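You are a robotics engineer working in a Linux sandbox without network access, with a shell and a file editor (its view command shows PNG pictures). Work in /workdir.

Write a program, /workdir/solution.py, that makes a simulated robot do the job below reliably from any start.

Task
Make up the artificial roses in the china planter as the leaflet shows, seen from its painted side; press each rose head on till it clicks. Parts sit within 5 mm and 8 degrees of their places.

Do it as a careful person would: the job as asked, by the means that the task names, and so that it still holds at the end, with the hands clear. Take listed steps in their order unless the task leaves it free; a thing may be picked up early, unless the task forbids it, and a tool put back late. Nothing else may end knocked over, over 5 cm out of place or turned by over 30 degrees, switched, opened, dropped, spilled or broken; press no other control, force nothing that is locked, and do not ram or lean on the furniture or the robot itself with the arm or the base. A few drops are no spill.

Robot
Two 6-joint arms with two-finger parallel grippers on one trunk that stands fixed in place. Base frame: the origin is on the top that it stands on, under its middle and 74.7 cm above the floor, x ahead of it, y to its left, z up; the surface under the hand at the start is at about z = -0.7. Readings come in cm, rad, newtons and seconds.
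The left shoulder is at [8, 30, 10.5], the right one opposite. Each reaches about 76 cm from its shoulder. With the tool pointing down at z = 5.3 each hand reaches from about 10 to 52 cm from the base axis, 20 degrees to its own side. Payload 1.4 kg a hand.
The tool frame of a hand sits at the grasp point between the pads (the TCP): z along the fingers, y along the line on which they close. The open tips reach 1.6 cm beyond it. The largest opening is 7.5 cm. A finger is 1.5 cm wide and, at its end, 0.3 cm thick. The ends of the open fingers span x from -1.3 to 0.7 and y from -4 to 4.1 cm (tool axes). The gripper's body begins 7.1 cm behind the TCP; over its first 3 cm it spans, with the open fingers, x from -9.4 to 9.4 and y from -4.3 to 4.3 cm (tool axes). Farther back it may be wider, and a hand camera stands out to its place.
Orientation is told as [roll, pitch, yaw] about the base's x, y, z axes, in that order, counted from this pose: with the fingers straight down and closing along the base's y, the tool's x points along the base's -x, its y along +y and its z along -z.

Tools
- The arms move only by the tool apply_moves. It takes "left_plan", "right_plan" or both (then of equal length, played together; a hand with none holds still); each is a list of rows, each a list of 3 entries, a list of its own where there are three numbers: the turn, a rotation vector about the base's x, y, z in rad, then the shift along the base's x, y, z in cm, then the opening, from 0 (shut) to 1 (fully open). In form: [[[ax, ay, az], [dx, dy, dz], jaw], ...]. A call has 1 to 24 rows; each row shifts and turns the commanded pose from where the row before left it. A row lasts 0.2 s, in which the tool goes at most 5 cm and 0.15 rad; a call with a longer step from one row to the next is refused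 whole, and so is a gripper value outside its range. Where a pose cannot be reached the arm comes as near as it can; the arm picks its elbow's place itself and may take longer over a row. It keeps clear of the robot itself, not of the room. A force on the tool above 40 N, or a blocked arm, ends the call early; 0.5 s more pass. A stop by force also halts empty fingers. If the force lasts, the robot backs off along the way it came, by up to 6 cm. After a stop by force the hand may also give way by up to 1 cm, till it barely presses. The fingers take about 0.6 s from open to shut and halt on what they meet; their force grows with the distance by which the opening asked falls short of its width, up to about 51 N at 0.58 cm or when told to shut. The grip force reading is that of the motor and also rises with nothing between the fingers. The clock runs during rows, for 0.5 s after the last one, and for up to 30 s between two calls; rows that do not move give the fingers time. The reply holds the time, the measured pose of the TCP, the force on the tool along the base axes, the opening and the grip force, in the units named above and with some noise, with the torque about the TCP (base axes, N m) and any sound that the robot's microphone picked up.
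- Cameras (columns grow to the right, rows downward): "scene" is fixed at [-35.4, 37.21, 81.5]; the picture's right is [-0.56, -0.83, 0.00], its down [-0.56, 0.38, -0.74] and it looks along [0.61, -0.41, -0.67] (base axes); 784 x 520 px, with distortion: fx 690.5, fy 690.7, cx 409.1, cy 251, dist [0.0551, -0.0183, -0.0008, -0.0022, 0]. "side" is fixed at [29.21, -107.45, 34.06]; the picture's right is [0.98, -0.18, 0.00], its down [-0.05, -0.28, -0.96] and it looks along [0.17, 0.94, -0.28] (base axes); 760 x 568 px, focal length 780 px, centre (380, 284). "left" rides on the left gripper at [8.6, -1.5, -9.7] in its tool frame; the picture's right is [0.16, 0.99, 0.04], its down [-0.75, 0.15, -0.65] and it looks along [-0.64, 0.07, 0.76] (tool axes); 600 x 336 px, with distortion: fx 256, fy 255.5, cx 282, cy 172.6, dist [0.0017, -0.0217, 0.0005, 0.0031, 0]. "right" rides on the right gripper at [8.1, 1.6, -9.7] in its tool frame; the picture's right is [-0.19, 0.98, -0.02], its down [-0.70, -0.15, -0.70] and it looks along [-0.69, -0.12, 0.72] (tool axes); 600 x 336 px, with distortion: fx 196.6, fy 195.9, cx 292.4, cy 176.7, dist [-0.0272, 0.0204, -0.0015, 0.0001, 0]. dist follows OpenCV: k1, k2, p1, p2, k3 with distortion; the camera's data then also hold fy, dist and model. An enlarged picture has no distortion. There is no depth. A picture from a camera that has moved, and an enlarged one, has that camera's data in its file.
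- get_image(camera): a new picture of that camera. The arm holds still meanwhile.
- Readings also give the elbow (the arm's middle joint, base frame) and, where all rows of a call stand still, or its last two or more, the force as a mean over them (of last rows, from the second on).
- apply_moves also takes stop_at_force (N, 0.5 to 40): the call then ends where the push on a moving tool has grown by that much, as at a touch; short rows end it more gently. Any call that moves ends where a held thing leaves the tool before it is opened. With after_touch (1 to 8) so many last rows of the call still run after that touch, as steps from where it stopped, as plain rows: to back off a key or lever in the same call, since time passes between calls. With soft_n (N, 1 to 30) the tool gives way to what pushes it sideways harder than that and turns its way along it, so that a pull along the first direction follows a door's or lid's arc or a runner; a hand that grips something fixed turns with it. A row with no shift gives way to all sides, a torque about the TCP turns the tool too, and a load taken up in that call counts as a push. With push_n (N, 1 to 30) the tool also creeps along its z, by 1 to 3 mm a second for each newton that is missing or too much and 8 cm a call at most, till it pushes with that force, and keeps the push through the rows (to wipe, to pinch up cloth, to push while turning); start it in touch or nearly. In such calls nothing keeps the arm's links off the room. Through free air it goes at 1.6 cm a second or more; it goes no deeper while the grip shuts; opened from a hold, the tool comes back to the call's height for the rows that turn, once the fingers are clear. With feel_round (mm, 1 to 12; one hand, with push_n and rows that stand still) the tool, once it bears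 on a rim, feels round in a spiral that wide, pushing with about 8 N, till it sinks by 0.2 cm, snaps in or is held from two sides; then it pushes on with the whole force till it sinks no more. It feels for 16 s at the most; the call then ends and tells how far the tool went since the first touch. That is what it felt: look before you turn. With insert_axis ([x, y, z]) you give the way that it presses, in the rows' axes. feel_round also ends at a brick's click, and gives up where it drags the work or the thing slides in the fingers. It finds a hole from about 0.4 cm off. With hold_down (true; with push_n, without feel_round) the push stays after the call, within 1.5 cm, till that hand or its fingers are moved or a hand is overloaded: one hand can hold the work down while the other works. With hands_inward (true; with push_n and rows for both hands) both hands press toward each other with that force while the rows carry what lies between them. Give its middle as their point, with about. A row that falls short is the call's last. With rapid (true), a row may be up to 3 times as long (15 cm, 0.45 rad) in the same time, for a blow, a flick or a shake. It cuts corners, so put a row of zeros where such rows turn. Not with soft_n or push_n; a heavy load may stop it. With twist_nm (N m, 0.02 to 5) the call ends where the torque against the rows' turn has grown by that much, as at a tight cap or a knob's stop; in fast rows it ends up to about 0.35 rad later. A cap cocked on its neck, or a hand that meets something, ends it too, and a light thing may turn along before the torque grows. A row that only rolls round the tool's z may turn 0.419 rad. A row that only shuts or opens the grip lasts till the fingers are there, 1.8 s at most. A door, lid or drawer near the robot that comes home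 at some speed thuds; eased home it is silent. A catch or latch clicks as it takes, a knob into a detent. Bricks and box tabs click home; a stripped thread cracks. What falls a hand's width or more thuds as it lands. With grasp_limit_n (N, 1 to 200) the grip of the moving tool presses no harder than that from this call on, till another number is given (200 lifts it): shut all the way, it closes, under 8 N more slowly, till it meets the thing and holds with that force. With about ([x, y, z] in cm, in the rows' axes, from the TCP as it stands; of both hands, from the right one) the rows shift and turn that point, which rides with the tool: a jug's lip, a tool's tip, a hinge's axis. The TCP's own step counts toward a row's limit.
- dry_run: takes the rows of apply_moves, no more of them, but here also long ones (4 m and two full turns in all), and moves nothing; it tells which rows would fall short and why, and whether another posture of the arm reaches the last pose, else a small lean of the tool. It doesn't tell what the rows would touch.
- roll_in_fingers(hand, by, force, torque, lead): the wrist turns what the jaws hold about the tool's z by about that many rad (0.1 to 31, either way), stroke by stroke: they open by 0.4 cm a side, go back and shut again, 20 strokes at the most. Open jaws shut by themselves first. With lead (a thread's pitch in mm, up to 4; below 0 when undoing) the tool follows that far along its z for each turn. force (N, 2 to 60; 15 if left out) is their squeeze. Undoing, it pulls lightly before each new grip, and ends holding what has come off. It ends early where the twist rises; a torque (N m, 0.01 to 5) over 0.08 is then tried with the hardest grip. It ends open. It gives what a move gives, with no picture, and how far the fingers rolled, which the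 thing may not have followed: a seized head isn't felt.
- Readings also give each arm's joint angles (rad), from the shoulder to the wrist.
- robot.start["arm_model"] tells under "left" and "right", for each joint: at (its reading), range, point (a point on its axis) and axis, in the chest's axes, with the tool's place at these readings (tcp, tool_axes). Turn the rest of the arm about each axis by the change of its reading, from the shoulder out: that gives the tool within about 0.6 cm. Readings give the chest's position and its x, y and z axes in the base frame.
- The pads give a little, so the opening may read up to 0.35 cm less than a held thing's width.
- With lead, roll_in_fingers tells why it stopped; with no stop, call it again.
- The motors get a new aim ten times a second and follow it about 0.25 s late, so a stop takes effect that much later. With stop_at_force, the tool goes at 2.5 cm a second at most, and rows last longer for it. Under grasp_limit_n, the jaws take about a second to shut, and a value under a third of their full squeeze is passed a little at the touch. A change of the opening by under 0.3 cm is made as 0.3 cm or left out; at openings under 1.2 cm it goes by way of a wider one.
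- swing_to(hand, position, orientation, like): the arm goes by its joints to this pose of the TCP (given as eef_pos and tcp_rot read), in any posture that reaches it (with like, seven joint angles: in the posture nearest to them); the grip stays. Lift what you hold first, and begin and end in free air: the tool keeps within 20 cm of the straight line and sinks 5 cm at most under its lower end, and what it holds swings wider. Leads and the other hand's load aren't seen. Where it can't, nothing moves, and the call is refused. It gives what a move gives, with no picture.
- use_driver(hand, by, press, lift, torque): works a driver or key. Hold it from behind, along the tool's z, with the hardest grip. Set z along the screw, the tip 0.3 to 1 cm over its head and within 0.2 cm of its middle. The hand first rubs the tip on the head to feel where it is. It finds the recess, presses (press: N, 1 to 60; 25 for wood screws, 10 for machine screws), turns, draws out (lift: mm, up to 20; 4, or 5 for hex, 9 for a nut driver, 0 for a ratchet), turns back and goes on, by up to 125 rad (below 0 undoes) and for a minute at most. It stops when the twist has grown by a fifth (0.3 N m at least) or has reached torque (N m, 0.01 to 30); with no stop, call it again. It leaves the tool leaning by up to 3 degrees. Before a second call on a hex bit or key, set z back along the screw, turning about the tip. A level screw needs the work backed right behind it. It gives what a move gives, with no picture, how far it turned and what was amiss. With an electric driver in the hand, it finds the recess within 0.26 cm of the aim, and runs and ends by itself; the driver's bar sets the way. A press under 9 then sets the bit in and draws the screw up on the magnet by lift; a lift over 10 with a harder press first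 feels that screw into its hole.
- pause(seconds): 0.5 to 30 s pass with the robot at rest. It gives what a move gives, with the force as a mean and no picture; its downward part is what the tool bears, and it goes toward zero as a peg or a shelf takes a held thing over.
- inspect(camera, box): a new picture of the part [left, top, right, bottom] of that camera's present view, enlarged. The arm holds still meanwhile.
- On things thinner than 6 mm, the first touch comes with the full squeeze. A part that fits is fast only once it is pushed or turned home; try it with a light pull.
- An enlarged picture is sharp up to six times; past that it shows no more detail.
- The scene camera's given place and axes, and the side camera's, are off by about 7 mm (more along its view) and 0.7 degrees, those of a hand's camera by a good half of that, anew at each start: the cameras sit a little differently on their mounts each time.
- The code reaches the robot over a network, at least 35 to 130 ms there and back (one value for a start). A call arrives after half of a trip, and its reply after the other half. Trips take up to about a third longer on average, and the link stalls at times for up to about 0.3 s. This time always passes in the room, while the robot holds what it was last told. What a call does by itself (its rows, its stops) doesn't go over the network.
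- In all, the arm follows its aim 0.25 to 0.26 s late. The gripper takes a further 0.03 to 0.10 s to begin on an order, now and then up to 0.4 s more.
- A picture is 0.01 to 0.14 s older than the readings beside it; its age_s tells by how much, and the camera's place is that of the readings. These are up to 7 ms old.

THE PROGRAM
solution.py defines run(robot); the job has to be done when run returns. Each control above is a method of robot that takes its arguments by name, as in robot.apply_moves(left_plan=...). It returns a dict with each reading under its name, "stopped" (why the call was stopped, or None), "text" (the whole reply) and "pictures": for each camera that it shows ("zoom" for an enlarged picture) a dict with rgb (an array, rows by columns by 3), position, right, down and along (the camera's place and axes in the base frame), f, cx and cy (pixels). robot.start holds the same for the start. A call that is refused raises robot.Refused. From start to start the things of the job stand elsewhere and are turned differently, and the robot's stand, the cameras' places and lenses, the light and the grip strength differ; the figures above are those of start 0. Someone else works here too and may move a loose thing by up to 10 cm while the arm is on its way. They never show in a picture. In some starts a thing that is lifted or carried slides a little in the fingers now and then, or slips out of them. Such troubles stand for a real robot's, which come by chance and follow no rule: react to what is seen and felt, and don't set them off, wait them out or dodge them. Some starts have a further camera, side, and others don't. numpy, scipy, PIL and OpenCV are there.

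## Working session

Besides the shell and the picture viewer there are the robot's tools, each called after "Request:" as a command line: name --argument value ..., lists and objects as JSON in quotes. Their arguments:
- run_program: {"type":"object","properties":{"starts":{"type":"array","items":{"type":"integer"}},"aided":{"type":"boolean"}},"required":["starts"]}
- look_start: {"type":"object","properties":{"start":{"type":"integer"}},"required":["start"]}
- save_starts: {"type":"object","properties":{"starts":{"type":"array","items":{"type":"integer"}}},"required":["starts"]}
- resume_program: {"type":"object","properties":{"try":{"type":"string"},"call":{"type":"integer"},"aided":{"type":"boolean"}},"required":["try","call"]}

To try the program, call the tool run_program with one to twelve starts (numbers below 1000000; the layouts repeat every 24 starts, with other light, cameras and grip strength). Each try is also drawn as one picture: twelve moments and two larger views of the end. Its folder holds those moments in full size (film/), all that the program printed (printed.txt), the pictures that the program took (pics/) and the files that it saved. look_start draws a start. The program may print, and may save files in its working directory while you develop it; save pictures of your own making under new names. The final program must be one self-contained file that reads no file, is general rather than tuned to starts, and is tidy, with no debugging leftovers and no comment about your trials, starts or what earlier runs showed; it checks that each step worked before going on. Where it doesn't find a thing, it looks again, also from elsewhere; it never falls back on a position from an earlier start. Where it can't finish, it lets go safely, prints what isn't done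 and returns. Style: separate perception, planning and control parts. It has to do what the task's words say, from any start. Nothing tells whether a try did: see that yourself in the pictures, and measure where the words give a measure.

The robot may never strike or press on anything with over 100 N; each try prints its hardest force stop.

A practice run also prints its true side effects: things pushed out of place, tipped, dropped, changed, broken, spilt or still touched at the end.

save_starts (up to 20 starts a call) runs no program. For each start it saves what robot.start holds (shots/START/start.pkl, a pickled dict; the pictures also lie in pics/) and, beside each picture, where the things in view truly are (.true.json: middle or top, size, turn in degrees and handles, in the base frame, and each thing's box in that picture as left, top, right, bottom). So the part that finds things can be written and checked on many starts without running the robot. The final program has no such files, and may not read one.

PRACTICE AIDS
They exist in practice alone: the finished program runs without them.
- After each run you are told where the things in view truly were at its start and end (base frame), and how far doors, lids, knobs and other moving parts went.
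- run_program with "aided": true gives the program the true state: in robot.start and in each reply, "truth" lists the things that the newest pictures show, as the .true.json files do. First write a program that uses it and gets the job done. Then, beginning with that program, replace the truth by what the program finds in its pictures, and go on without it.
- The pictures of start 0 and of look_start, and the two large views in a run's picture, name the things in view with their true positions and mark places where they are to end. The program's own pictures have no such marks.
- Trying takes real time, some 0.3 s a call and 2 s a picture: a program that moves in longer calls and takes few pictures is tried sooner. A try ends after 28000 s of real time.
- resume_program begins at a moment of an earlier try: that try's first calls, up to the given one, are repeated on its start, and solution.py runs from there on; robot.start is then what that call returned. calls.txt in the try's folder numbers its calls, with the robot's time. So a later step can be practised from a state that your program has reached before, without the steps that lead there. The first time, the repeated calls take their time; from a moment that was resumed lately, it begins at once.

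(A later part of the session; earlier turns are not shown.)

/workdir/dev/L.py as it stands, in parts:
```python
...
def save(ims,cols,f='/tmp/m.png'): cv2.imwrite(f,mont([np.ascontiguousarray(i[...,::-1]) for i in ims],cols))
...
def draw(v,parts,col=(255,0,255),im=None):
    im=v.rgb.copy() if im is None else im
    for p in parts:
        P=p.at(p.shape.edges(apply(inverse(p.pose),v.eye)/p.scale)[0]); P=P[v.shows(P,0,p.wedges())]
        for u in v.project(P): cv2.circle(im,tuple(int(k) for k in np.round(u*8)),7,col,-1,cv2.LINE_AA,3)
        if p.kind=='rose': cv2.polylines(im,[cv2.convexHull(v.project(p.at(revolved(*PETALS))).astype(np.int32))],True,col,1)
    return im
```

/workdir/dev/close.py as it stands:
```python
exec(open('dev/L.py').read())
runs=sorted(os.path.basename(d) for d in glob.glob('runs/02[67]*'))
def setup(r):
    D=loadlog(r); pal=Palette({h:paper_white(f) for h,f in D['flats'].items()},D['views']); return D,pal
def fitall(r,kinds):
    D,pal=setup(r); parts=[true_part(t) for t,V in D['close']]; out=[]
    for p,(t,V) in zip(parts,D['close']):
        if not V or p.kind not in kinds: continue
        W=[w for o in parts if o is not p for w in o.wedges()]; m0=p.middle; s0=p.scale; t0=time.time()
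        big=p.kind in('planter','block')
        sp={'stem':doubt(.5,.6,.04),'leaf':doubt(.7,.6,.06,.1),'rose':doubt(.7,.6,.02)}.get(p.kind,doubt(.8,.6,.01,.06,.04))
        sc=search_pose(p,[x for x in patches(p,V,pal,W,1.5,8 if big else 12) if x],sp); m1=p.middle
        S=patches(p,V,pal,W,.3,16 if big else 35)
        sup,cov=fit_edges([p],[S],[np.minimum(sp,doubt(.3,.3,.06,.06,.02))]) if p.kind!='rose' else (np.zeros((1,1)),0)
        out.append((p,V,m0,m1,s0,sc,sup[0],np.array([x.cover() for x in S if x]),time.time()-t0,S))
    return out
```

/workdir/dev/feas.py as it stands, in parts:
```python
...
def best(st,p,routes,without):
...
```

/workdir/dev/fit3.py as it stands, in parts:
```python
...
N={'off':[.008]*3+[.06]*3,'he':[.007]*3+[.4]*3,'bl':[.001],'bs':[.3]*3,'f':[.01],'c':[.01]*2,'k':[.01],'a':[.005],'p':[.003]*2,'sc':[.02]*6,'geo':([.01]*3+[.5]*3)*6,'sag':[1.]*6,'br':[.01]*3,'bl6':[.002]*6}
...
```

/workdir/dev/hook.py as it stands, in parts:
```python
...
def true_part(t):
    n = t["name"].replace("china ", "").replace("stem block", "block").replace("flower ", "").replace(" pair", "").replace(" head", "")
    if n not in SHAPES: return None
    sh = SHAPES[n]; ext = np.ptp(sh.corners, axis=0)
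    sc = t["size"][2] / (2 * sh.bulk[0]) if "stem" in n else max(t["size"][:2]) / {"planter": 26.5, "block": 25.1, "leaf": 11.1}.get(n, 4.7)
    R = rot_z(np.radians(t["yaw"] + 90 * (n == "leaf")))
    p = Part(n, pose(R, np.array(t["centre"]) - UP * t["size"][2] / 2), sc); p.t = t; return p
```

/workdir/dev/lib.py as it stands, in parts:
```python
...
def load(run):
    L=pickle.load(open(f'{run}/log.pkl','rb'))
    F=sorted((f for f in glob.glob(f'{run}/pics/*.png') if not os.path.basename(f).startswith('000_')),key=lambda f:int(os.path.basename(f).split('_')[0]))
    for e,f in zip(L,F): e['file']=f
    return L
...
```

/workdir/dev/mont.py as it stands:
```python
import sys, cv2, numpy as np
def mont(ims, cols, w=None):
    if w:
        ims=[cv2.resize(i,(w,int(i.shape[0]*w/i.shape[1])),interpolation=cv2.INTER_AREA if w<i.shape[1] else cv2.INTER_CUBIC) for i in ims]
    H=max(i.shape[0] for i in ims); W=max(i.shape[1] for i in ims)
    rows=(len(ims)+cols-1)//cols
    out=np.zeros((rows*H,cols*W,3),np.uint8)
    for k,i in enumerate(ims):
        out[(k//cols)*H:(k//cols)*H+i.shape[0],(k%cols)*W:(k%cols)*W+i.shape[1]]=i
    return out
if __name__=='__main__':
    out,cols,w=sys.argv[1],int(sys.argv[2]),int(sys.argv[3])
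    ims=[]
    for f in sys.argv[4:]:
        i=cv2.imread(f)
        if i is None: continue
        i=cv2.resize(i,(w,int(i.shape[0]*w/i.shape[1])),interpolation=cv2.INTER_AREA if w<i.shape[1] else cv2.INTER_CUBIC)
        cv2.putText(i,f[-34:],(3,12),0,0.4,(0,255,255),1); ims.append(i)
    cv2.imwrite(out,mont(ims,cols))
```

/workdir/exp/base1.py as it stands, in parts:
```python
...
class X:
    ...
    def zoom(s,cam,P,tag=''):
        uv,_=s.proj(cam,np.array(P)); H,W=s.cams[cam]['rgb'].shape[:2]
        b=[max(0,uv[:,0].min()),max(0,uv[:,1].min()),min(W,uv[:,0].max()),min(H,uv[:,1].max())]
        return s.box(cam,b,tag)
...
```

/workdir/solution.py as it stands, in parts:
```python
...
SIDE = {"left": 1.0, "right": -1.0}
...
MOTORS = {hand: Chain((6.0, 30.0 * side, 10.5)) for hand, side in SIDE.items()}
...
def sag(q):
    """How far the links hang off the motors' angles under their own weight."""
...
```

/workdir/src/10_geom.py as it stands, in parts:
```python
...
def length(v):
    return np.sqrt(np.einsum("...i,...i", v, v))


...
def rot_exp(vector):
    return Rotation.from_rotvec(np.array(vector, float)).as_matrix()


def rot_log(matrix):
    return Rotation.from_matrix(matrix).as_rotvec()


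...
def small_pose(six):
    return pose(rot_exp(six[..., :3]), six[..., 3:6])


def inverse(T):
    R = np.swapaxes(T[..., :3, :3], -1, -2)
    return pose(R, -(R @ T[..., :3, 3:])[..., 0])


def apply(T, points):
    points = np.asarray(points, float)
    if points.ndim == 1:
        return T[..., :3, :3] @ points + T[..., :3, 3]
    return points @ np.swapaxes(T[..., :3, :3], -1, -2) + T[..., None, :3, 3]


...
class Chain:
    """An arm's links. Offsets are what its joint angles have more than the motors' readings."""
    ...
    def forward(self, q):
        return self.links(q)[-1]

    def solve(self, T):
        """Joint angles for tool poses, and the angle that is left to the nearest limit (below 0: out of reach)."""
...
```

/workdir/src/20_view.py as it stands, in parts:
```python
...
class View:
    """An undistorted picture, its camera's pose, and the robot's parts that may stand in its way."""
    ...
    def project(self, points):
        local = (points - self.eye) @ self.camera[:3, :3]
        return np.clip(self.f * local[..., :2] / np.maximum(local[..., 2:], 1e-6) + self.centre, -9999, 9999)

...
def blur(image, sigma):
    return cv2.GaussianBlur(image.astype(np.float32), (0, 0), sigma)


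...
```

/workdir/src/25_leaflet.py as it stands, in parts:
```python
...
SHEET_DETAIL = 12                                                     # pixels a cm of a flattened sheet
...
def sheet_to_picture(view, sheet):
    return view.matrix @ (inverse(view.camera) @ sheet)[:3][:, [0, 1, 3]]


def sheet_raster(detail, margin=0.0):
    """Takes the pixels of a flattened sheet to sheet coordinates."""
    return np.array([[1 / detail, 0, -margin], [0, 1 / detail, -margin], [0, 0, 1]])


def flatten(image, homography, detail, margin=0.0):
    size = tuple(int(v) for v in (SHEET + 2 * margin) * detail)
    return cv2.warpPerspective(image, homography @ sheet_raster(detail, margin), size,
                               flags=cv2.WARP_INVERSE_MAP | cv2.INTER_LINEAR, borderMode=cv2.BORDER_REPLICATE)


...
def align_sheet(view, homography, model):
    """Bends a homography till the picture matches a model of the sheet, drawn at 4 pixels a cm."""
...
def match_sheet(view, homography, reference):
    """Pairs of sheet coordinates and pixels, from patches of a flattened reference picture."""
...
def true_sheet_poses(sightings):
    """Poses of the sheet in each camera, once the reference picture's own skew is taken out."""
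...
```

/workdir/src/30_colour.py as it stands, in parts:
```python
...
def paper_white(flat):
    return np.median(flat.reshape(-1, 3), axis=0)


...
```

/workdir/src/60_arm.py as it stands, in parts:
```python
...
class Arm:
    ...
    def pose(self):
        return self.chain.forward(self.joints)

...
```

```bash
cd /workdir && cat > /tmp/c.py <<'E'
exec(open('dev/close.py').read())
r='027_start65'; D=pickle.load(open(f'runs/{r}/log.pkl','rb'))
J=[json.load(open(f)) for f in sorted(glob.glob(f'runs/{r}/pics/*zoom.json'))]; N=sorted(glob.glob(f'runs/{r}/pics/*zoom.json'))
V=[(t['name'],d) for t,V in D['close'] for d in V]
for (n,d),j,f in zip(V,J[-len(V):],N[-len(V):]):
    foot,off,mount,_=D['arms'][d['hand']]; q=Chain(pose(position=foot)).solve(d['camera']@inverse(mount))[0]
    C=pose(np.c_[j['right'],j['down'],j['along']],j['position']); q2=MOTORS[d['hand']].solve(C@inverse(mount))[0]
    if d['hand']=='left': print(f[-13:-10],n[:6],q,((q-off-sag(q)-q2)*1000).round(),j['age_s'])
E
python3 /tmp/c.py; sed -n '150,165p' runs/027_start65/calls.txt | cut -c1-150; cat dev/fit3.py | head -60
```

```text
166 short  [ 0.02 -0.18  2.1   0.87 -0.04 -0.54] [  2. -30.  14.  12.   6.   1.] 0.095
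172 medium [-0.36 -0.21  2.14  0.42  0.39  0.45] [ 21. -18.  11.  12.  21.  11.] 0.102
175 leaf p [-0.46  0.44  1.29  0.78 -0.06  0.12] [  6. -30.  33.  -7.  11.   3.] 0.121
177 leaf p [-0.14  0.82  0.97  0.89  0.45  1.27] [ 10.  -1. -17.  24.   8.  10.] 0.114
179 long f [0.02 0.67 1.01 1.49 0.29 1.27] [ 10.  13. -43.  38.   3.  11.] 0.119
183 leaf p [0.09 0.63 1.17 1.37 0.33 1.28] [ 12.   8. -32.  35.   4.  13.] 0.113
186 leaf p [0.09 0.08 1.88 1.1  0.18 0.71] [20. -9. -8. 24.  8. 17.] 0.115
190 medium [0.03 0.42 1.49 0.91 0.39 0.88] [18. -7. -7. 22.  9. 15.] 0.117
150 206.4 s inspect
151 208.7 s apply_moves
152 208.7 s inspect
153 210.9 s apply_moves
154 210.9 s inspect
155 212.2 s apply_moves
156 212.3 s inspect
157 214.4 s apply_moves
158 214.4 s inspect
159 216.2 s apply_moves
160 216.3 s inspect
161 219.0 s apply_moves
162 219.1 s inspect
163 221.2 s apply_moves
164 221.3 s inspect
165 223.4 s apply_moves
exec(open('dev/L.py').read())
N={'off':[.008]*3+[.06]*3,'he':[.007]*3+[.4]*3,'bl':[.001],'bs':[.3]*3,'f':[.01],'c':[.01]*2,'k':[.01],'a':[.005],'p':[.003]*2,'sc':[.02]*6,'geo':([.01]*3+[.5]*3)*6,'sag':[1.]*6,'br':[.01]*3,'bl6':[.002]*6}
HOME=np.array([0,.44,1.31,1.39,0,0])
def fit(D,terms,show=False,use=None):
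    hands=np.array([p[0] for p in D['P']]); Q=np.array([p[1] for p in D['P']]); PL=np.array([p[2] for p in D['P']]); SG=np.array([sag(p[0],p[1]) for p in D['P']])
    idx={};n=7;sig=[.1]*3+[8.]*3+[.1]
    for h in SIDE:
        for t in terms: idx[h,t]=slice(n,n+len(N[t])); n+=len(N[t]); sig+=N[t]
    mid=np.r_[SHEET/2,0]; M0=np.array(D['seen'])
    # linear response of the sheet pose (about its middle) to pixel shifts
    def px(M):
        P=apply(M,SHEET_POINTS); return P[...,:2]/P[...,2:]
    U=px(M0); C=pose(position=mid)
    J=np.stack([(px(M0@C@small_pose(1e-5*d)@inverse(C))-U).reshape(len(U),-1)/1e-5 for d in np.eye(6)],-1); Ji=np.linalg.pinv(J)
    def err(x):
        R=np.zeros((len(M0),6))
        for h in SIDE:
            g=lambda t:x[idx[h,t]] if (h,t) in idx else np.zeros(len(N[t])); o=hands==h
            u=U[o]; r2=(u*u).sum(-1,keepdims=True); du=u*g('f')+g('c')+u*r2*g('k')+u*[1,-1]*g('a')+r2*g('p')+2*u*(u@g('p'))[...,None]
            M=M0[o]@C@small_pose((Ji[o]@du.reshape(len(u),-1,1))[...,0])@inverse(C); M[:,:3,3]*=1+x[6]
            dq=Q[o]-Q[o].mean(0)
            q=Q[o]+g('off')+SG[o]*(1+g('sag'))-PL[o]*(JOINT_PLAY+np.r_[g('bl'),np.zeros(5)]+g('bl6'))+dq*g('sc')
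            if 'geo' in terms:
                Ls=link_poses(h,q); G=g('geo').reshape(6,6).copy(); T=Ls[0]
                for k in range(6): T=T@small_pose(G[k])@inverse(Ls[k])@Ls[k+1]
            else: T=forward(h,q)
            c=(forward(h,HOME)-forward(h,HOME+g('off')*[0,0,0,1,1,1]))[:3,3]
            T=shifted(turned(T,rot_exp(g('br')),arm_foot(h)),g('bs')+c)
            m=inverse(D['sheet']@small_pose(x[:6]))@T@D['mounts'][h]@small_pose(g('he'))@M
            R[o]=np.c_[rot_log(m[:,:3,:3])/.002,(apply(m,mid)-mid)/.08]
        return R
    w=np.ones((len(Q),1))
    for _ in range(2):
        x=gauss_newton(lambda x:np.r_[(w*err(x)).ravel(),x/np.array(sig)],n); e=np.sqrt((err(x)**2).mean(1,keepdims=True)); w=1.*(e<4)
    E=err(x)[w[:,0]>0]
    print(terms[4:],len(E),round(float(np.sqrt((E**2).mean())),2),np.sqrt((E**2).mean(0)),'sheet',apply(D['sheet']@small_pose(x[:6]),mid*(1+x[6])),round(43.7*(1+x[6]),2))
    if show:
        for h in SIDE: print('   ',h,{k[1]:(x[s]*np.where(np.array(N[k[1]])<.1,1000,1)).round(1).tolist() for k,s in idx.items() if k[0]==h and k[1] not in('geo','bl')})
    return x,idx,err(x)
```

```bash
cd /workdir && cat > /tmp/c.py <<'E'
exec(open('dev/close.py').read())
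for r in ('027_start65','027_start61'):
  D=pickle.load(open(f'runs/{r}/log.pkl','rb'))
  N=sorted(glob.glob(f'runs/{r}/pics/*zoom.json')); J=[json.load(open(f)) for f in N]
  V=[(t['name'],d) for t,V in D['close'] for d in V]
  for h in SIDE:
    A=[]
    for (n,d),j,f in zip(V,J[-len(V):],N[-len(V):]):
        if d['hand']!=h: continue
        foot,off,mount,_=D['arms'][h]; q=Chain(pose(position=foot)).solve(d['camera']@inverse(mount))[0]
        C=pose(np.c_[j['right'],j['down'],j['along']],j['position']); M=inverse(MOTORS[h].forward(q-off-sag(q)))@C; A.append(np.r_[rot_log(M[:3,:3])*1000,M[:3,3]])
    A=np.array(A); print(r,h,np.abs(A-np.median(A,0)).max(0))
E
python3 /tmp/c.py; python3 dev/mont.py /tmp/m.png 2 600 runs/027_start65/pics/{175,177,179,183}_zoom.png
```

```text
027_start65 left [2.73 3.15 2.53 0.11 0.07 0.09]
027_start65 right [3.22 3.36 4.9  0.07 0.07 0.07]
027_start61 left [2.37 6.14 7.67 0.18 0.13 0.07]
027_start61 right [4.58 3.95 4.65 0.09 0.1  0.13]
```

View /tmp/m.png

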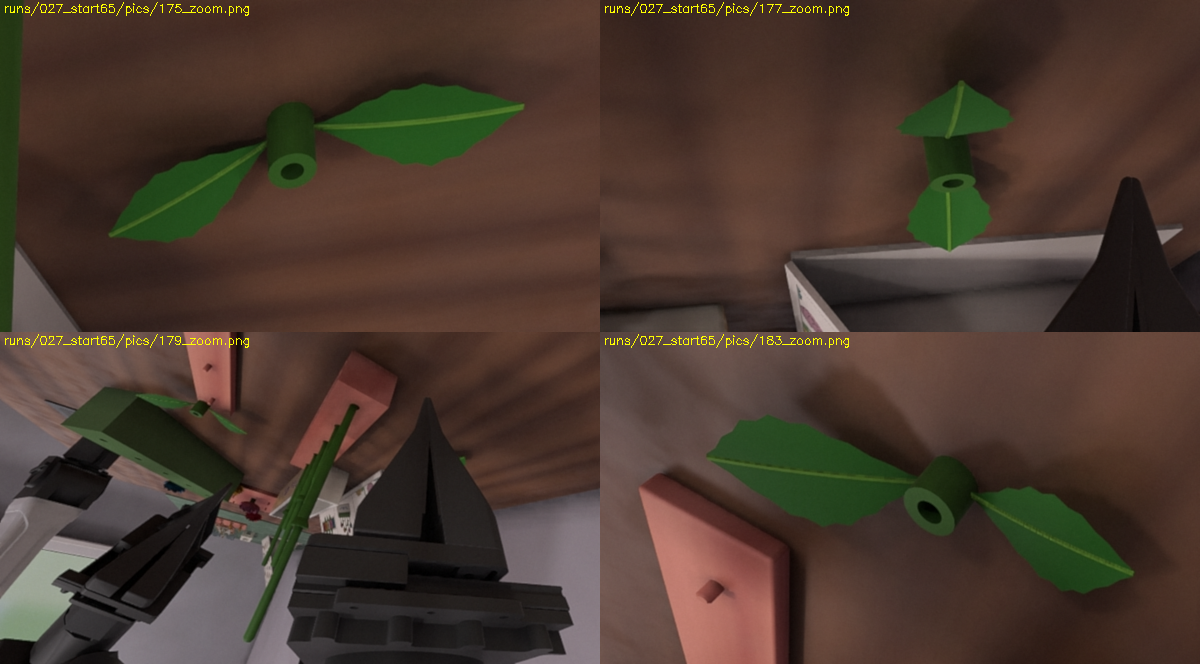

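```bash
cd /workdir && cat > /tmp/c.py <<'E'
exec(open('dev/close.py').read())
for r in runs:
  D=pickle.load(open(f'runs/{r}/log.pkl','rb'))
  for t,V in D['close']:
    u=min((u for u in D['T'] if u['name']==t['name']),key=lambda u:length(np.subtract(u['centre'],t['centre'])))
    if length(np.subtract(u['centre'],t['centre']))>.15 or abs(u['yaw']-t['yaw'])>2: print(r,t['name'],t['centre'],u['centre'],t['yaw'],u['yaw'],t['tilt'],u['tilt'],t['call'],u['call'])
E
python3 /tmp/c.py
```

```text
027_start58 white rose head [46.0, -35.1, 1.7] [45.3, -31.5, 1.7] -61.0 83.0 0 180 103 195
```

```bash
cd /workdir && cat > /tmp/c.py <<'E'
exec(open('dev/close.py').read())
r='027_start65'; D,pal=setup(r); parts=[true_part(t) for t,V in D['close']]; ims=[]
for p,(t,V) in zip(parts,D['close']):
    for v in V:
        if v.hand=='left':
            im=draw(v,parts); S,sz=D['sheet']; cv2.polylines(im,[v.project(apply(S,np.array([[0,0,0],[0,15,0],[0,31.2,0],[10,31.2,0]])*sz)).astype(np.int32)],False,(255,255,0),1)
            foot,off,mount,_=D['arms'][v.hand]; cv2.circle(im,tuple(v.project(apply(v.camera@inverse(mount),[.7,0,1.6])).astype(int)),4,(0,255,255),-1); ims.append(im)
save(ims,3); print([ (t['centre'],t['call']) for t in D['T'] if 'pair' in t['name']])
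E
python3 /tmp/c.py
```

```text
[([60.7, 11.2, 0.7], 205), ([39.7, 29.3, 0.7], 205), ([29.6, 3.7, 1.8], 205)]
```

View /tmp/m.png

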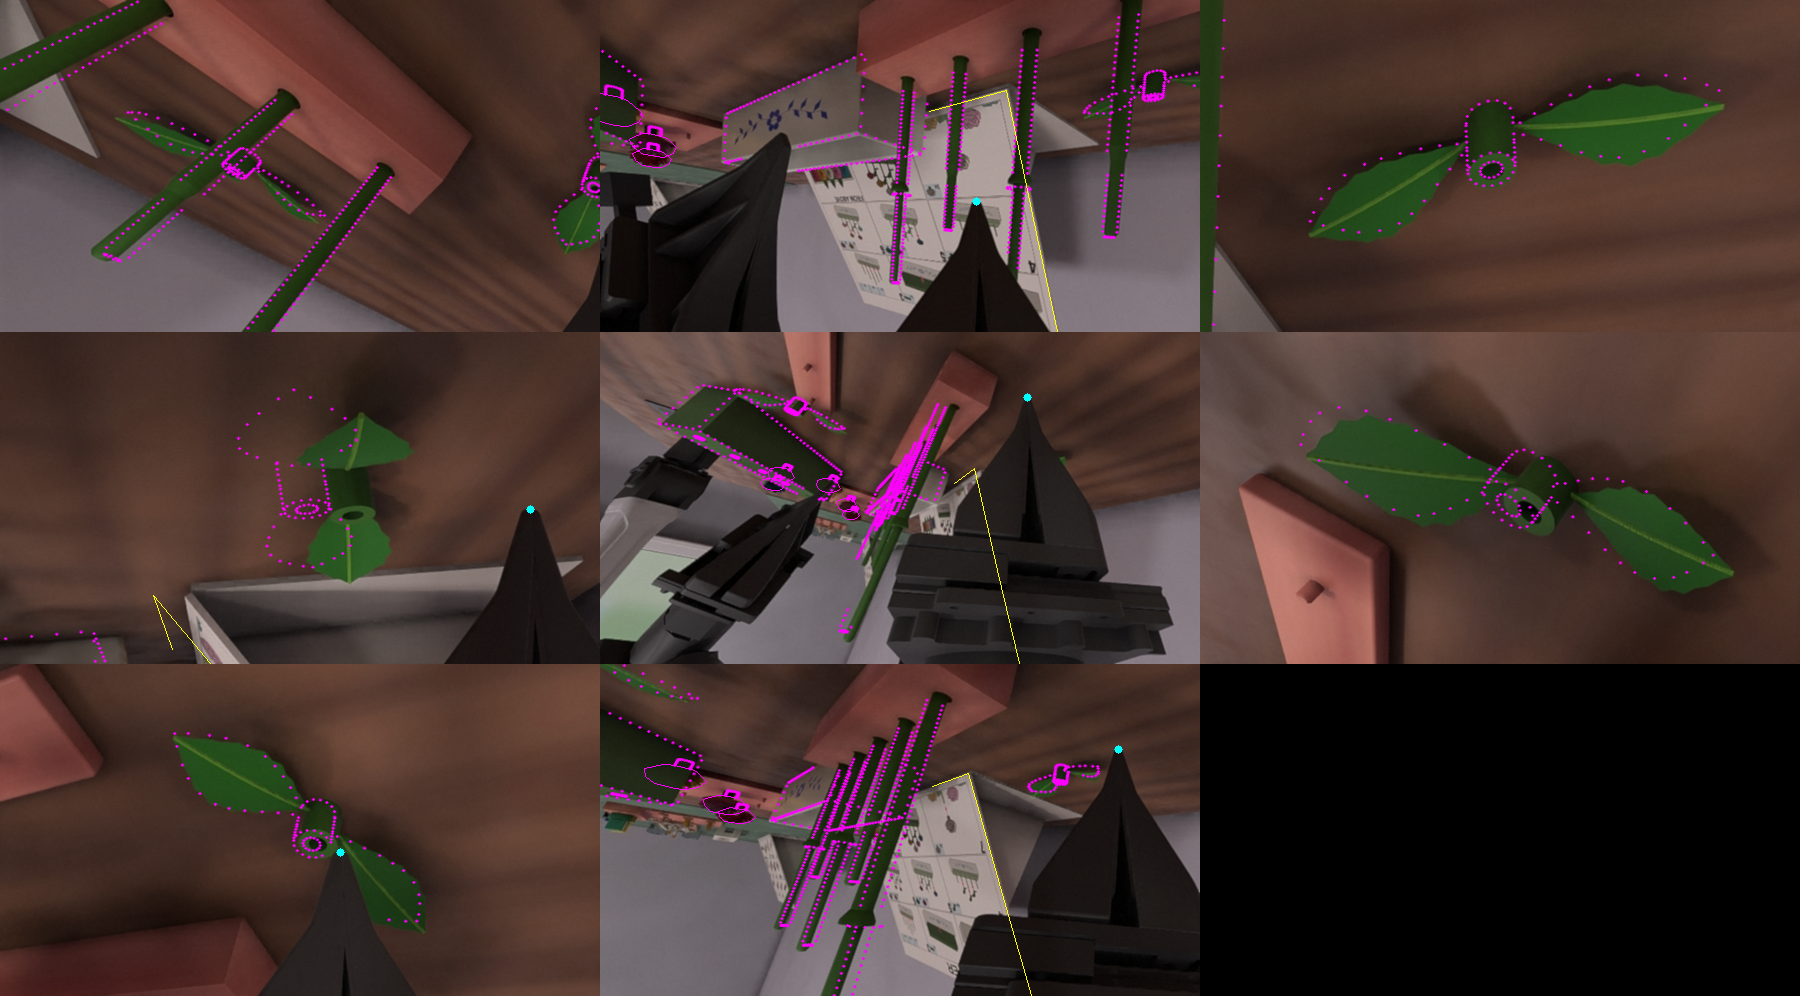

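```bash
cd /workdir && cat > dev/perview.py <<'E'
exec(open('dev/close.py').read())
def perview(r):
    D=pickle.load(open(f'runs/{r}/log.pkl','rb')); S,sz=D['sheet']; ref=max(D['flats'].values(),key=lambda f:cv2.Laplacian(f.mean(2),cv2.CV_64F).std()).mean(2)
    model=flatten(blur(ref,1.3),np.linalg.inv(sheet_raster(SHEET_DETAIL)),4)
    N=sorted(glob.glob(f'runs/{r}/pics/*zoom.json')); J=[json.load(open(f)) for f in N]; Cs=[pose(rot_exp(rot_log(np.c_[j['right'],j['down'],j['along']])),j['position']) for j in J]
    V=[d for t,V in D['close'] for d in V]; GM={}
    for h in SIDE:
        foot,off,mount,_=D['arms'][h]; A=[]
        for d,C in zip(V,Cs[-len(V):]):
            if d['hand']==h: q=Chain(pose(position=foot)).solve(d['camera']@inverse(mount))[0]; M=inverse(MOTORS[h].forward(q-off-sag(q)))@C; A.append(np.r_[rot_log(M[:3,:3]),M[:3,3]])
        GM[h]=small_pose(np.median(A,0))
    out=[];sig=[]; h='left'; skip={round(d['f'],1) for d in D['views']}
    for f,j,C in list(zip(N,J,Cs))[4:-len(V)]:
        if j['f'] in skip and j['f']>280: continue
        rgb=cv2.imread(f[:-4]+'png')[...,::-1]; best=None
        for h in SIDE:
            foot,off,mount,_=D['arms'][h]; q,room=MOTORS[h].solve(C@inverse(GM[h]))
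            if room<-.03: continue
            v=View(dict(j,rgb=rgb),Chain(pose(position=foot)).forward(q+off+sag(q))@mount)
            s,H=align_sheet(v,sheet_to_picture(v,S@np.diag([sz,sz,1,1])),model); P=match_sheet(v,H,ref)
            if P is None: continue
            w=paper_white(flatten(rgb,H,4)); w0=paper_white(D['flats'][h]); e=length(w/w.mean()-w0/w0.mean())
            if best is None or e<best[0]: best=e,h,q,v,P
        if best: out.append((f[-13:-10],best[1],best[2])); sig.append((best[3],*best[4]))
    for (n,h,q),M,s in zip(out,true_sheet_poses(sig),sig):
        foot,off,mount,_=D['arms'][h]; M=M.copy(); M[:3,3]*=sz
        print(n,h[0],q,((Chain(pose(position=foot)).solve(S@inverse(M)@inverse(mount))[0]-q-sag(q)-off)*1000).round(),len(s[1]))
for r in sys.argv[1:]: perview([x for x in runs if x.endswith(r)][0])
E
python3 dev/perview.py 65; grep -h misfit runs/02[67]*/notes.txt | awk 'NR%2==0'
```

```text
012 l [-0.85 -0.27  1.12  1.44 -0.2   0.  ] [ 1. -1.  0. -1.  4. -2.] 107
014 l [-0.72 -0.42  1.51  1.46 -0.85  0.08] [-32.  -1.  -1.  26. -10. -32.] 127
017 l [-0.82 -0.23  1.81  0.54  0.63 -0.17] [ 3.  1. -7.  5.  1. -0.] 120
019 l [-1.31  0.16  1.21  1.24 -0.47 -1.54] [ 1. -3.  2. -1.  4.  6.] 132
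022 l [-0.7   0.3   0.74  1.34  0.05  1.05] [-10.  -5.   7.  -7.  -9.  -4.] 122
024 l [ 0.27 -0.43  1.81  1.21  0.83 -0.25] [ 4. 15. -2.  6.  5. 16.] 122
027 l [ 0.98 -0.32  1.58  1.43  0.49  1.13] [-8.  7.  8. -3. -6. -2.] 129
029 l [0.6  0.03 1.32 1.38 0.54 0.85] [ 2.  9.  0. -2. -2.  1.] 132
032 l [-0.99 -0.43  1.15  1.41 -0.31  0.28] [-105.   11.  -29.   43.  -74.  -77.] 129
034 l [-1.12 -0.19  1.09  1.41 -0.02 -0.37] [-5. -2. -4.  2. -3. -4.] 100
037 l [ 0.33 -0.16  1.32  1.25  0.55  1.1 ] [-1.  4.  0. -2. -1. -1.] 116
041 r [ 0.5  -0.11  1.5   1.37  0.72  0.4 ] [-3. -1.  0. -0. -4. -2.] 137
043 r [0.72 0.04 0.85 1.41 0.01 0.33] [-5. -4.  2. -0. -2.  1.] 124
045 r [ 1.22 -0.1   1.45  1.28  0.28  0.37] [-0. -2.  1.  0.  0. -1.] 90
048 r [1.23 0.16 1.03 1.4  1.08 1.19] [-0.  1. -5.  6.  1.  3.] 140
053 r [-0.49 -0.7   1.83  1.27 -0.65 -1.65] [  8. -11.  11. -11.   7.  10.] 134
055 r [-1.24 -0.32  1.68  1.38 -0.75 -0.97] [-4.  0.  7. -0. -5. -8.] 141
135 l [ 1.15 -0.41  1.47  1.33  0.64  1.25] [-3.  4. 12. -5. -7.  0.] 103
137 l [-0.36 -0.5   2.3   0.93  1.11  1.04] [  7.  -1.  -0.  -8.   4. -21.] 83
140 l [-0.69 -0.01  0.87  1.26  0.01 -0.57] [  9.   9. -20.  13.  11.   2.] 121
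142 l [-1.53  0.2   1.7   0.86 -0.58  0.2 ] [ -7.   7.   0.  -4. -11.  -3.] 106
146 r [-0.34 -0.06  1.61  1.23 -0.66 -1.9 ] [ 2. -1.  3. -3.  0. -2.] 135
148 r [ 0.24  0.05  0.88  1.39 -0.14  0.48] [-8. -5.  5. -2. -9. -3.] 142
151 r [ 0.88 -0.2   2.31  0.8   1.42  0.32] [-29.  18.   3. -77.  -9. -62.] 120
153 r [-1.34 -0.23  2.24  0.98 -1.32 -1.31] [  31.  -34.   53. -169.   13.  158.] 128
[135|6|119] misfit [0.66 4.44 8.4 ] 22 [ -0.03   7.9   -1.19 -70.71   8.57   6.62] [  4.93   5.51  -0.37 -29.45  31.44  10.34]
[143|6|119] misfit [0.64 1.01 2.92] 22 [  8.08   5.16   9.98 -29.97  24.3    7.41] [ -7.96   9.3    6.31 -20.15 -35.55  10.71]
[166|5|117] misfit [0.51 1.2  1.57] 22 [ 0.48  3.11  5.25  2.87 -2.42  9.24] [  0.01   1.33   0.61  -9.22   3.77 -23.34]
[175|5|117] misfit [0.55 0.89 1.06] 21 [ -1.85  10.34  -5.9   12.53   6.07 -45.57] [ -2.99   5.66   9.21 -35.41  -4.32  36.61]
[147|8|109] misfit [0.54 0.88 0.89] 18 [  0.21   0.16   3.07   5.38  -5.32 -32.9 ] [-0.29  1.78 -2.41 60.62 -6.85 13.24]
[183|5|120] misfit [0.65 1.04 1.81] 22 [ 2.6   5.52 -3.72 -9.87 28.76  9.02] [ -0.02   4.52   5.79 -50.89  20.02 -22.08]
[168|5|117] misfit [0.55 4.46 8.5 ] 20 [-1.68  0.24 -4.06 48.58 -2.84  1.23] [ -0.19  -1.69   3.96 -81.91   7.69  -8.99]
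[142|5|114] misfit [0.63 1.65 2.65] 22 [ -4.02   1.36  -0.86 -39.58 -11.95  32.59] [ 1.22 -3.58 -1.81  0.12  7.37 66.19]
[177|5|122] misfit [0.51 1.18 1.6 ] 21 [ 1.55  2.97 -2.62 69.54 17.48 23.66] [ -3.4    3.67  -2.19  20.36  -7.64 -55.31]
[186|6|128] misfit [0.85 1.41 1.6 ] 20 [ 2.4   2.67  5.02 68.56 22.49 23.52] [ -3.75   0.47  -1.52 -43.65 -15.69  -0.34]
[151|5|122] misfit [0.35 0.87 1.12] 18 [ -1.78   5.67   2.35   0.18   4.4  -19.48] [ 5.79  3.69  5.51 -8.13 45.73 17.42]
[167|6|130] misfit [1.04 5.65 6.21] 22 [ 10.65  -2.79  -2.07 120.87  35.25   6.54] [-10.76   0.42   1.21 -70.7  -31.16  26.1 ]
[170|5|119] misfit [0.6  1.19 2.96] 22 [ -3.45  -0.05   9.93  17.85 -15.07  46.31] [ 8.   -0.07  0.5  61.34 21.55 -7.02]
[180|5|124] misfit [0.51 0.91 1.35] 22 [ 1.06  0.42  5.66 47.76 -2.83 29.47] [ -3.94  -0.82  -5.1   22.31 -32.1    4.81]
```

```bash
cd /workdir && cat > /tmp/c.py <<'E'
exec(open('dev/close.py').read())
for r in runs:
  A=[json.load(open(f))['age_s'] for f in sorted(glob.glob(f'runs/{r}/pics/*zoom.json'))]
  L=[l.split() for l in open(f'runs/{r}/calls.txt') if l[0].isdigit()]; dt=[float(b[1])-float(a[1]) for a,b in zip(L,L[1:]) if b[3]=='inspect' and a[3]!='inspect']
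  print(r,np.percentile(A,[10,50,90]),round(np.mean(dt),3),[l[14:42] for l in open(f'runs/{r}/notes.txt') if 'misfit' in l][-1])
E
python3 /tmp/c.py; sed -n '172,190p' runs/027_start65/calls.txt | tr '\n' ';'; python3 dev/perview.py 53 32 | awk '{print}' | cut -c1-100
```

```text
026_start32 [0.02 0.03 0.05] 0.122 sfit [0.66 4.44 8.4 ] 22 [ -
026_start45 [0.02 0.03 0.04] 0.122 sfit [0.64 1.01 2.92] 22 [  
027_start48 [0.02 0.03 0.04] 0.099 sfit [0.51 1.2  1.57] 22 [ 0
027_start49 [0.02 0.04 0.05] 0.058 sfit [0.55 0.89 1.06] 21 [ -
027_start50 [0.02 0.03 0.05] 0.048 sfit [0.54 0.88 0.89] 18 [  
027_start51 [0.1  0.12 0.13] 0.122 sfit [0.65 1.04 1.81] 22 [ 2
027_start53 [0.03 0.04 0.05] 0.081 sfit [0.55 4.46 8.5 ] 20 [-1
027_start57 [0.02 0.03 0.05] 0.075 sfit [0.63 1.65 2.65] 22 [ -
027_start58 [0.02 0.03 0.05] 0.062 sfit [0.51 1.18 1.6 ] 21 [ 1
027_start61 [0.02 0.03 0.05] 0.068 sfit [0.85 1.41 1.6 ] 20 [ 2
027_start62 [0.07 0.09 0.1 ] 0.057 sfit [0.35 0.87 1.12] 18 [ -
027_start65 [0.09 0.1  0.12] 0.091 sfit [1.04 5.65 6.21] 22 [ 1
027_start67 [0.02 0.04 0.05] 0.088 sfit [0.6  1.19 2.96] 22 [ -
027_start70 [0.03 0.04 0.05] 0.055 sfit [0.51 0.91 1.35] 22 [ 1
172 234.9 s apply_moves;173 235.0 s inspect;174 238.6 s apply_moves;175 238.7 s inspect;176 240.4 s apply_moves;177 240.4 s inspect;178 242.7 s apply_moves;179 242.8 s inspect;180 245.6 s apply_moves;181 245.7 s inspect;182 250.0 s apply_moves;183 250.1 s inspect;184 251.7 s apply_moves;185 251.8 s inspect;186 254.9 s apply_moves;187 255.0 s inspect;188 260.5 s apply_moves;189 261.7 s apply_moves;190 261.8 s inspect;014 l [-0.88 -0.51  1.35  1.3   0.31 -0.33] [12. -4.  7. -4.  9.  6.] 130
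017 l [-0.98 -0.62  1.71  1.36  0.22  0.99] [ 3.  3. -4.  2.  4.  1.] 128
019 l [-0.7  -0.67  1.69  1.19 -0.52  0.17] [ 6.  0.  4. -3.  9.  6.] 132
022 l [-0.15 -0.83  2.27  0.68  0.93 -0.48] [ 3.  1.  4. -3.  5.  2.] 110
024 l [ 0.51 -0.63  1.86  1.32  0.58  0.65] [ 2.  0.  2. -0.  5.  4.] 126
027 l [-1.39  0.1   1.32  1.09 -0.65 -1.43] [ 3. -4.  8. -7.  1.  4.] 120
031 r [ 0.37 -0.55  1.9   0.98  0.28  1.64] [ 7.  2. -3.  3.  0.  8.] 101
033 r [ 0.24 -0.71  1.81  1.3  -0.56 -0.46] [-5. -8.  1. -3. -7.  3.] 90
038 r [-0.61 -0.05  1.57  1.19 -0.97 -0.35] [ 0. -0. -1.  2. -2.  1.] 113
041 r [-0.87 -0.79  2.02  0.71 -0.15 -0.82] [13.  3. -8.  5. 12. -1.] 100
043 r [ 1.2  -0.23  1.56  1.33  0.71  0.22] [ 0.  3. -2.  1.  2.  2.] 104
046 r [1.32 0.13 1.29 1.25 1.07 1.77] [2. 3. 0. 2. 5. 5.] 104
123 l [-1.12 -0.4   1.37  1.34  0.07  0.7 ] [ 7.  0. -0.  0.  7.  4.] 126
125 l [-1.34 -0.03  2.31  0.26 -0.68 -1.56] [ 3. -0.  2. -6. -0.  4.] 121
128 l [ 1.3  -0.68  2.15  1.34  0.86  1.55] [-0.  3.  3.  1.  1.  4.] 119
131 r [0.81 0.34 1.7  0.95 1.09 1.76] [-2.  2. -2.  3. -0.  6.] 82
134 r [1.09 0.27 1.05 0.96 0.32 0.9 ] [ 0.  2.  4. -3.  6.  3.] 102
136 r [ 1.06 -0.49  2.3   0.82  1.22 -0.28] [-33.   4.  13. -84. -21. -77.] 107
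139 r [-1.48 -0.8   2.44  1.45 -1.21 -1.76] [ 163. -120.   62. -310.   60.  394.] 128
012 l [-0.54 -0.52  1.49  1.32 -0.12  0.32] [ 7.  1. -2.  1.  8. -1.] 135
014 l [-0.15 -0.5   1.62  1.11 -0.27  0.89] [ 3. -1.  1. -2.  5.  4.] 136
017 l [-0.29  0.02  1.12  1.4   0.58  1.24] [ 2.  1. -4.  1. -3. -0.] 106
019 l [0.3  0.46 0.62 1.37 0.87 1.16] [-3. -1.  4. -2. -2.  3.] 129
022 l [ 0.6  -0.62  1.91  1.39  0.81  0.13] [ -9.   1.   1. -11.  -5.  -8.] 121
024 l [-1.06 -0.41  1.6   1.31  0.15  0.34] [-3. -4.  4. -1.  1. -5.] 111
027 l [-1.44  0.02  1.34  1.16 -0.72 -1.47] [-4. -1.  2.  2. -2. -5.] 122
031 r [ 0.6  -0.38  1.31  1.35  0.09  0.23] [-3. -4. 10. -5. -6.  0.] 118
033 r [ 0.85 -0.35  1.29  1.44 -0.16 -0.51] [-6. -6.  9. -6. -2.  2.] 99
035 r [ 1.34 -0.22  1.51  1.35 -0.08 -0.04] [-0. -3.  3. -1. -2.  4.] 96
040 r [ 0.44  0.2   1.34  0.96 -0.43  0.99] [ 5. -1. -1.  2. -0.  6.] 91
043 r [0.59 0.46 0.81 1.41 0.62 0.28] [-4. -5. 11. -3. -3.  1.] 111
045 r [ 0.19 -0.76  1.93  1.03 -0.36  0.36] [  2. -10.   3.   0.  -1.   3.] 126
093 r [ 0.14 -0.23  1.7   1.31 -0.38  1.79] [ -5.  17. -24.  17.  -9.   4.] 28
119 l [-0.33 -0.06  1.09  1.43 -0.03 -0.32] [ 4.  4. -5.  4.  4.  2.] 115
122 l [-0.33 -0.77  2.14  1.43  0.25  1.33] [ 11. -10.   0.   1.   9.   9.] 135
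124 l [ 1.48 -0.82  2.38  1.23  1.33  1.64] [-178. -119.   95. -396. -111. -436.] 133
128 l [-0.98 -0.08  2.87 -1.18 -0.14 -0.64] [ 9.  1. -1.  3. 11. -1.] 134
132 r [-0.01 -0.59  1.64  1.44 -0.87  0.35] [ 3. -5.  3. -1.  3.  7.] 109
134 r [ 0.85 -0.06  1.03  1.35  0.06  0.04] [-4. -5. 10. -4. -3.  2.] 111
136 r [1.33 0.2  1.73 1.33 1.32 1.14] [ -5.  -5.   8. -22.  -4. -14.] 123
139 r [ 1.21 -0.31  2.46 -0.09  0.16 -0.2 ] [ 0. -1.  4. -4. -1.  0.] 52
```

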